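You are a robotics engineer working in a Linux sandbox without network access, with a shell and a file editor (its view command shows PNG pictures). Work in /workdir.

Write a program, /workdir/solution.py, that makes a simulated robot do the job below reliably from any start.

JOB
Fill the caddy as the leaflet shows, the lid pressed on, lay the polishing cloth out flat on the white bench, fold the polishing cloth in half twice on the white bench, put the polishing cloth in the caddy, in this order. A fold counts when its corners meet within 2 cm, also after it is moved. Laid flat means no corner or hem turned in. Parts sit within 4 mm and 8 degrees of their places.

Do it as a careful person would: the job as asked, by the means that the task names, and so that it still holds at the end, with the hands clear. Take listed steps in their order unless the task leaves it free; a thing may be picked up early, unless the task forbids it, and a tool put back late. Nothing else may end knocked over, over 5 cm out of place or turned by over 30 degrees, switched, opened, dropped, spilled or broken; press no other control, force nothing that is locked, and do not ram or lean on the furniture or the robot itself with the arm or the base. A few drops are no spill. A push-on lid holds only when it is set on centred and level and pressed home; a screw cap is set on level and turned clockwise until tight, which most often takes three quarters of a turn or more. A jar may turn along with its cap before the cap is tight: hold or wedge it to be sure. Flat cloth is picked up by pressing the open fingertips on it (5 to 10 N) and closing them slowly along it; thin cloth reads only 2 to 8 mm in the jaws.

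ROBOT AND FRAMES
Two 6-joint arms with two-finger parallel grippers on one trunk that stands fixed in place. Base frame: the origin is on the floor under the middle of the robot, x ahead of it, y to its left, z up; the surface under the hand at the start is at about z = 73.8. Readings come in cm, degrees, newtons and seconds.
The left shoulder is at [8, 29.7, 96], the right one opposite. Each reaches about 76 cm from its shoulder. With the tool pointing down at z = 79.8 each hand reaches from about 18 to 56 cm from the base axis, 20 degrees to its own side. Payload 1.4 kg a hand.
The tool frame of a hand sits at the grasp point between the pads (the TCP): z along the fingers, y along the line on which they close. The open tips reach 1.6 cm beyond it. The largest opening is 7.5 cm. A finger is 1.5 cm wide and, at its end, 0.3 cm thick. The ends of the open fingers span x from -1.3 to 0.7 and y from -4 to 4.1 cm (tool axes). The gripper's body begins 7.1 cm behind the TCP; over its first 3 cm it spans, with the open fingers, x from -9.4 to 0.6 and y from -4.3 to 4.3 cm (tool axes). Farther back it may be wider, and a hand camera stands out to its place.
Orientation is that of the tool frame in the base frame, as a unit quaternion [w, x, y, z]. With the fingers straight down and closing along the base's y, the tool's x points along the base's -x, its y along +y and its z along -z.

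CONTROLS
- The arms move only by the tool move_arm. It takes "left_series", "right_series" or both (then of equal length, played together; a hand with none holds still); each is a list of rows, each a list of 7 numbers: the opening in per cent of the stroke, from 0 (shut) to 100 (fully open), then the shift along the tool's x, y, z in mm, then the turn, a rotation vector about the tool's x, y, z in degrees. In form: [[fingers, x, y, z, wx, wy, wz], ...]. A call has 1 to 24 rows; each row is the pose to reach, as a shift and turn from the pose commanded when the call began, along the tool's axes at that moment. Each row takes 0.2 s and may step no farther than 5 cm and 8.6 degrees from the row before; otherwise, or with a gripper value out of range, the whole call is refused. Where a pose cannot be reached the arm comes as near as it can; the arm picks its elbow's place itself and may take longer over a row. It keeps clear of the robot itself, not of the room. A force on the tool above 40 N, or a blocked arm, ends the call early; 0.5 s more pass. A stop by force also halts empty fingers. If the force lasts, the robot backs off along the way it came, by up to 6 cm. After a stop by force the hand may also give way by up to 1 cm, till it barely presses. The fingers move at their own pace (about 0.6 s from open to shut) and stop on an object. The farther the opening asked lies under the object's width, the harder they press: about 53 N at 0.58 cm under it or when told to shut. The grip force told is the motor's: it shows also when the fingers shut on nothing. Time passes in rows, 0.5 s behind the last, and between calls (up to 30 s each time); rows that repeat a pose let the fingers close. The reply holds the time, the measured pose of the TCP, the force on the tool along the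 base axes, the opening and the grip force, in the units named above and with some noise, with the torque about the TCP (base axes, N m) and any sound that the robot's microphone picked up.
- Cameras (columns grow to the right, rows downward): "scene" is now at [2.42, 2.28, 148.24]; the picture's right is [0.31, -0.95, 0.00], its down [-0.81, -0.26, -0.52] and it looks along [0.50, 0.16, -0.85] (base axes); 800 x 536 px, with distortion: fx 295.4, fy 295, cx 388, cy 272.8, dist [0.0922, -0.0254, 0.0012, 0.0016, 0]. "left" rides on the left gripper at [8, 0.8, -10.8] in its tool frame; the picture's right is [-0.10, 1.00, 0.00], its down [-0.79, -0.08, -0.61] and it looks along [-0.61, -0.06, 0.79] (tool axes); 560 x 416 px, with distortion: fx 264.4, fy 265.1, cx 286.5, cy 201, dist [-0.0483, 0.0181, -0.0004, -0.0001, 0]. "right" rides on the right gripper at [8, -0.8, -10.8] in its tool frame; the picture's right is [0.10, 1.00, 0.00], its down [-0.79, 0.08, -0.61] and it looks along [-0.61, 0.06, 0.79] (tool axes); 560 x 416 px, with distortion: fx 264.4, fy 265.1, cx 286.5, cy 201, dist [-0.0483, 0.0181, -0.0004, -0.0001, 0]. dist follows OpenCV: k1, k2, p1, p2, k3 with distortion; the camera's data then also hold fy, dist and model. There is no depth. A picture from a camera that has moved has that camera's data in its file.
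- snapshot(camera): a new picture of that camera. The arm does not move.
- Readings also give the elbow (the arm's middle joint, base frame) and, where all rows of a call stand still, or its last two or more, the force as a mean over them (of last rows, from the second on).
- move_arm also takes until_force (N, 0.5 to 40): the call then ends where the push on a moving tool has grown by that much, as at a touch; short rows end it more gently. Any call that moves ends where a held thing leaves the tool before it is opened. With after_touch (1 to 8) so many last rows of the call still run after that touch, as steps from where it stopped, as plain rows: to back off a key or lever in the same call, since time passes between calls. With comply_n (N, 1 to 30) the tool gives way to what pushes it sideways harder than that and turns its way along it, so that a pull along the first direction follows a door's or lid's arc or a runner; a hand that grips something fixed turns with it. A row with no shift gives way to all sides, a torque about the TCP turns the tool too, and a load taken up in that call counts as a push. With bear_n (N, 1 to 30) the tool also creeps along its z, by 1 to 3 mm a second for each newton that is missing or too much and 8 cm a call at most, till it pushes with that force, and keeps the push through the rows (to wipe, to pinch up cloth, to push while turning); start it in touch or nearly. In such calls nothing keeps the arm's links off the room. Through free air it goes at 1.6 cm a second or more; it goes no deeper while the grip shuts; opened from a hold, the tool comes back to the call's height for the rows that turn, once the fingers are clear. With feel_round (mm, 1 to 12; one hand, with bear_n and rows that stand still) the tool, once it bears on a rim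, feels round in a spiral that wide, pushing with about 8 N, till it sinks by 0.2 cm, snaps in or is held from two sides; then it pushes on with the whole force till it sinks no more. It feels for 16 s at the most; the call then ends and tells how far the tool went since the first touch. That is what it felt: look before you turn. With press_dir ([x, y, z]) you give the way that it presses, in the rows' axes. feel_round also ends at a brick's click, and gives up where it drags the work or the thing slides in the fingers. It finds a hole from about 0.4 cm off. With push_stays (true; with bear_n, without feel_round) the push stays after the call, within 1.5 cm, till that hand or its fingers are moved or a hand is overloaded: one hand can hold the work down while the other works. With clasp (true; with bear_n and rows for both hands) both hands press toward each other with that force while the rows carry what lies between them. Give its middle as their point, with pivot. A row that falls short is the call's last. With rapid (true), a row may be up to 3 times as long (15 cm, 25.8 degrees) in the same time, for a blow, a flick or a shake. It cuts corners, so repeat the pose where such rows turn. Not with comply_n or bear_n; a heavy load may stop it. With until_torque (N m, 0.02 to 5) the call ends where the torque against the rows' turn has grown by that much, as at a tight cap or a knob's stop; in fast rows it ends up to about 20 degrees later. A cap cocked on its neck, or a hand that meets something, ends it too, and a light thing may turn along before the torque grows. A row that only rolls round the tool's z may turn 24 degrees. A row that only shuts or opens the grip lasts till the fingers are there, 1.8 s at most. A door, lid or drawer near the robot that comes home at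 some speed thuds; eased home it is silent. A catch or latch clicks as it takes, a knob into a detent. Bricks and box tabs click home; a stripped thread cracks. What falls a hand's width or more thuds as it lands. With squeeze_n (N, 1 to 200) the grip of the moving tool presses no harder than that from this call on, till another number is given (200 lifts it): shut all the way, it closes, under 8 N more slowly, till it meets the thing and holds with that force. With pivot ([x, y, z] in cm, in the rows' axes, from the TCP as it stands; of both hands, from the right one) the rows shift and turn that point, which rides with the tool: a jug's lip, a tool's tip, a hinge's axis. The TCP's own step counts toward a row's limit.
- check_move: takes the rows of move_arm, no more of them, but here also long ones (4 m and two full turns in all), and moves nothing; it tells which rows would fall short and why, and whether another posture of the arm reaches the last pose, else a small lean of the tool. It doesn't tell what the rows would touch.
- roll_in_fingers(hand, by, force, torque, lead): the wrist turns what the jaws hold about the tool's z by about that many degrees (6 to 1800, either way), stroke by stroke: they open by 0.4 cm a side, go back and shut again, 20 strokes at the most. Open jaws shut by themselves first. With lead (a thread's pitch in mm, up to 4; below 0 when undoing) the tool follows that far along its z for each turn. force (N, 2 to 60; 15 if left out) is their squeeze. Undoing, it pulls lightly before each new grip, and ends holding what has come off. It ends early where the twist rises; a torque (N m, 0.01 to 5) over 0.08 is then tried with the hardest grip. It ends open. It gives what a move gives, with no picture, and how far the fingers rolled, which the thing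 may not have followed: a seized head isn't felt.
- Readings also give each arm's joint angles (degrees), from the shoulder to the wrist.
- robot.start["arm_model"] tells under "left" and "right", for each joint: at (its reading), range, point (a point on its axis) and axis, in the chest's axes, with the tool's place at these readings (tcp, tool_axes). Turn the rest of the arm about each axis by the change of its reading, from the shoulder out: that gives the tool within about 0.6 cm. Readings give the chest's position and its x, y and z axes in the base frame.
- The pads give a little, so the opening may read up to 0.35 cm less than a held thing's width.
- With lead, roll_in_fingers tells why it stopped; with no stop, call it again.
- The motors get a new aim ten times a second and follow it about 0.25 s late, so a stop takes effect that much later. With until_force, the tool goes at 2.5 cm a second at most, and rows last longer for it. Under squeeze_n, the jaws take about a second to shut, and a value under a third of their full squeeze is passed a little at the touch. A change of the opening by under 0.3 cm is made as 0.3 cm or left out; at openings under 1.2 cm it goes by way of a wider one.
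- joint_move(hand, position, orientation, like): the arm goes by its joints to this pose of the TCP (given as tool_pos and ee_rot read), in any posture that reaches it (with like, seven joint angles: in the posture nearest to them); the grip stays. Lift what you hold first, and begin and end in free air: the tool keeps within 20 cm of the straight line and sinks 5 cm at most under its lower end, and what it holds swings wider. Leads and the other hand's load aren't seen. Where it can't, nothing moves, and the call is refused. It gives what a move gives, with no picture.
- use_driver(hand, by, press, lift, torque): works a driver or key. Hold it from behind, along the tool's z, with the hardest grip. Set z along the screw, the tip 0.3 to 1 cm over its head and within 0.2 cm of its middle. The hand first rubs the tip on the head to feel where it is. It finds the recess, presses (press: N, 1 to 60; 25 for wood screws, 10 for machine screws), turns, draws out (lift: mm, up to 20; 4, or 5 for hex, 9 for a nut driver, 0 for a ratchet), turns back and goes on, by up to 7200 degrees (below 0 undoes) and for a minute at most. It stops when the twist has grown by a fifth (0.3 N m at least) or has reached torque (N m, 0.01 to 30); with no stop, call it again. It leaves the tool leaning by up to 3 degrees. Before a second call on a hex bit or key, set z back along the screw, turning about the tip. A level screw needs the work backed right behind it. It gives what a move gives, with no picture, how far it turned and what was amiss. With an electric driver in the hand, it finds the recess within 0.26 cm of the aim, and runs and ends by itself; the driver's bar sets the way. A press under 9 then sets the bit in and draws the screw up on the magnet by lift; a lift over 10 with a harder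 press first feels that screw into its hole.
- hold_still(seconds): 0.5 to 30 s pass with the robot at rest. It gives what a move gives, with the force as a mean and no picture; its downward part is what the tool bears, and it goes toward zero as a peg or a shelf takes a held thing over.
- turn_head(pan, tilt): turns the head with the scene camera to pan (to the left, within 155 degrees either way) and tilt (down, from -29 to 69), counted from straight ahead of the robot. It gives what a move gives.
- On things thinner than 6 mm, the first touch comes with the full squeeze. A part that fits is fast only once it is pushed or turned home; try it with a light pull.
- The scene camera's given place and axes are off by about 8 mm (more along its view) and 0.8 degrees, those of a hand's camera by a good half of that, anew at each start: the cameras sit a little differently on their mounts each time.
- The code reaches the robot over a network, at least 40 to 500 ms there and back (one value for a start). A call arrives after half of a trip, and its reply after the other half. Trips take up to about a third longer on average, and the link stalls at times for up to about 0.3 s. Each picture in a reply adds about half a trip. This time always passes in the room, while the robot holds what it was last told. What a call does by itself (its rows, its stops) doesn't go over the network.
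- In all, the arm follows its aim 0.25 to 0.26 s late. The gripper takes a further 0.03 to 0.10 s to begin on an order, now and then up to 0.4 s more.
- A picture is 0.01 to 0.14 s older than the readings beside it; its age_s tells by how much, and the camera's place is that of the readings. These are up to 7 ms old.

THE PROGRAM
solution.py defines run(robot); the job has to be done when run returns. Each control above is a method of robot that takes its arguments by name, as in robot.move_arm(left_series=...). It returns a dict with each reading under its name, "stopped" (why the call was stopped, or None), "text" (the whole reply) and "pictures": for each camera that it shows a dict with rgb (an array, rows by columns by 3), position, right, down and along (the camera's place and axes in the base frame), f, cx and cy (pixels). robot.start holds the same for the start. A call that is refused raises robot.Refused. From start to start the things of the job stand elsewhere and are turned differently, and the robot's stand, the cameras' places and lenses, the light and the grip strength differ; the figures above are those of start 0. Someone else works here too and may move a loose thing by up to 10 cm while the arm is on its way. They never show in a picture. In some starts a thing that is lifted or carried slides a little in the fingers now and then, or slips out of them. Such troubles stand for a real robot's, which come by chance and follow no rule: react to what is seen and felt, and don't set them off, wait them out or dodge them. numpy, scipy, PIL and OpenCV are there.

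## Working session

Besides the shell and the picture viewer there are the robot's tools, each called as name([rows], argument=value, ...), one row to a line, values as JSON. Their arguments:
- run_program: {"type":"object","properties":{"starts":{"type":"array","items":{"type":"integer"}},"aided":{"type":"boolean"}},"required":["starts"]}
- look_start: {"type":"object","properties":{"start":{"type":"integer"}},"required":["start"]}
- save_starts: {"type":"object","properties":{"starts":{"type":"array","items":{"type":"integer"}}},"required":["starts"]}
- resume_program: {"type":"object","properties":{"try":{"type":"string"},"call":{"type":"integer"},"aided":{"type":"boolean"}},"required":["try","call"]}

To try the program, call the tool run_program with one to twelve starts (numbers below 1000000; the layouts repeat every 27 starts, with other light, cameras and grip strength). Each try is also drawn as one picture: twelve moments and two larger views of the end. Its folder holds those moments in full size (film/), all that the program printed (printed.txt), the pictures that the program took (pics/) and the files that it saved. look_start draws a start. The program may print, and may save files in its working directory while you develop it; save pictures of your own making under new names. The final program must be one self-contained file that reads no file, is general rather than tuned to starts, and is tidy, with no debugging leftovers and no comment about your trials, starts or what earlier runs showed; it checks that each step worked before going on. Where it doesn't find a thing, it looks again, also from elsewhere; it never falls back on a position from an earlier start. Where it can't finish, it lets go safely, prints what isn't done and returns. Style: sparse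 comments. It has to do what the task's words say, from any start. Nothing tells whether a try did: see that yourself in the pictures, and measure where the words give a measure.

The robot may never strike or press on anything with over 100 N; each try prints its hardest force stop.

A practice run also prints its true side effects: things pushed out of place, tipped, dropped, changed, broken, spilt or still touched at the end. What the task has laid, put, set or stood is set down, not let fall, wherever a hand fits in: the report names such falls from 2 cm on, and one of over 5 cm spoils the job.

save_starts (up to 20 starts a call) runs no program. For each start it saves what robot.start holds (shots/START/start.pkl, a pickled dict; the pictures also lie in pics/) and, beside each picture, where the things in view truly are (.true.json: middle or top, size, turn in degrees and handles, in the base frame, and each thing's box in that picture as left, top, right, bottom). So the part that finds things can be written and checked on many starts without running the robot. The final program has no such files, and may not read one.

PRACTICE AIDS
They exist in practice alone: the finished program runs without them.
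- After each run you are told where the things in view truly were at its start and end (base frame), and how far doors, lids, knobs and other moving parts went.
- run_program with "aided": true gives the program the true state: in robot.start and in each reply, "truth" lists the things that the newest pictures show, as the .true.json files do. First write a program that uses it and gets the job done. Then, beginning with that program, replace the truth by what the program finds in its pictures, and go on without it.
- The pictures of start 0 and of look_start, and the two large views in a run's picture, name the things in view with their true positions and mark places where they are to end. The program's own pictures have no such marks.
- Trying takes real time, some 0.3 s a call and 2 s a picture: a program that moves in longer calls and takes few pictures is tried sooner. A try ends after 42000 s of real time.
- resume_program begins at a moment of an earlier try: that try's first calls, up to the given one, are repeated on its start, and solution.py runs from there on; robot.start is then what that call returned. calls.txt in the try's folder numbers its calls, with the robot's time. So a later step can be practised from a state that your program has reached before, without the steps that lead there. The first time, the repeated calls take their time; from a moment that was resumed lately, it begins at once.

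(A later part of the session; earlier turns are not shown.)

View /workdir/runs/147_start320/film.png

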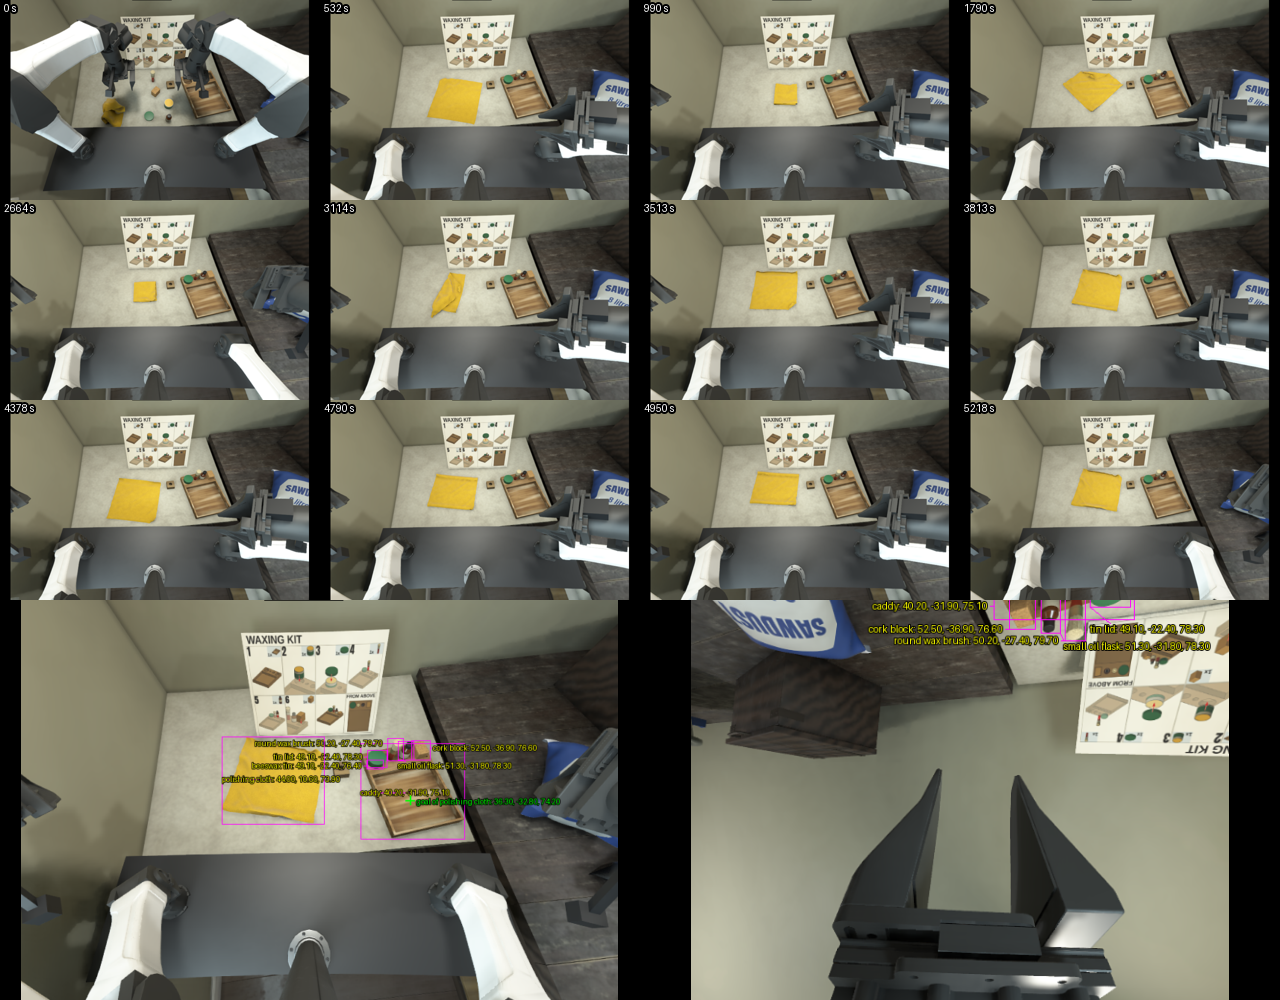

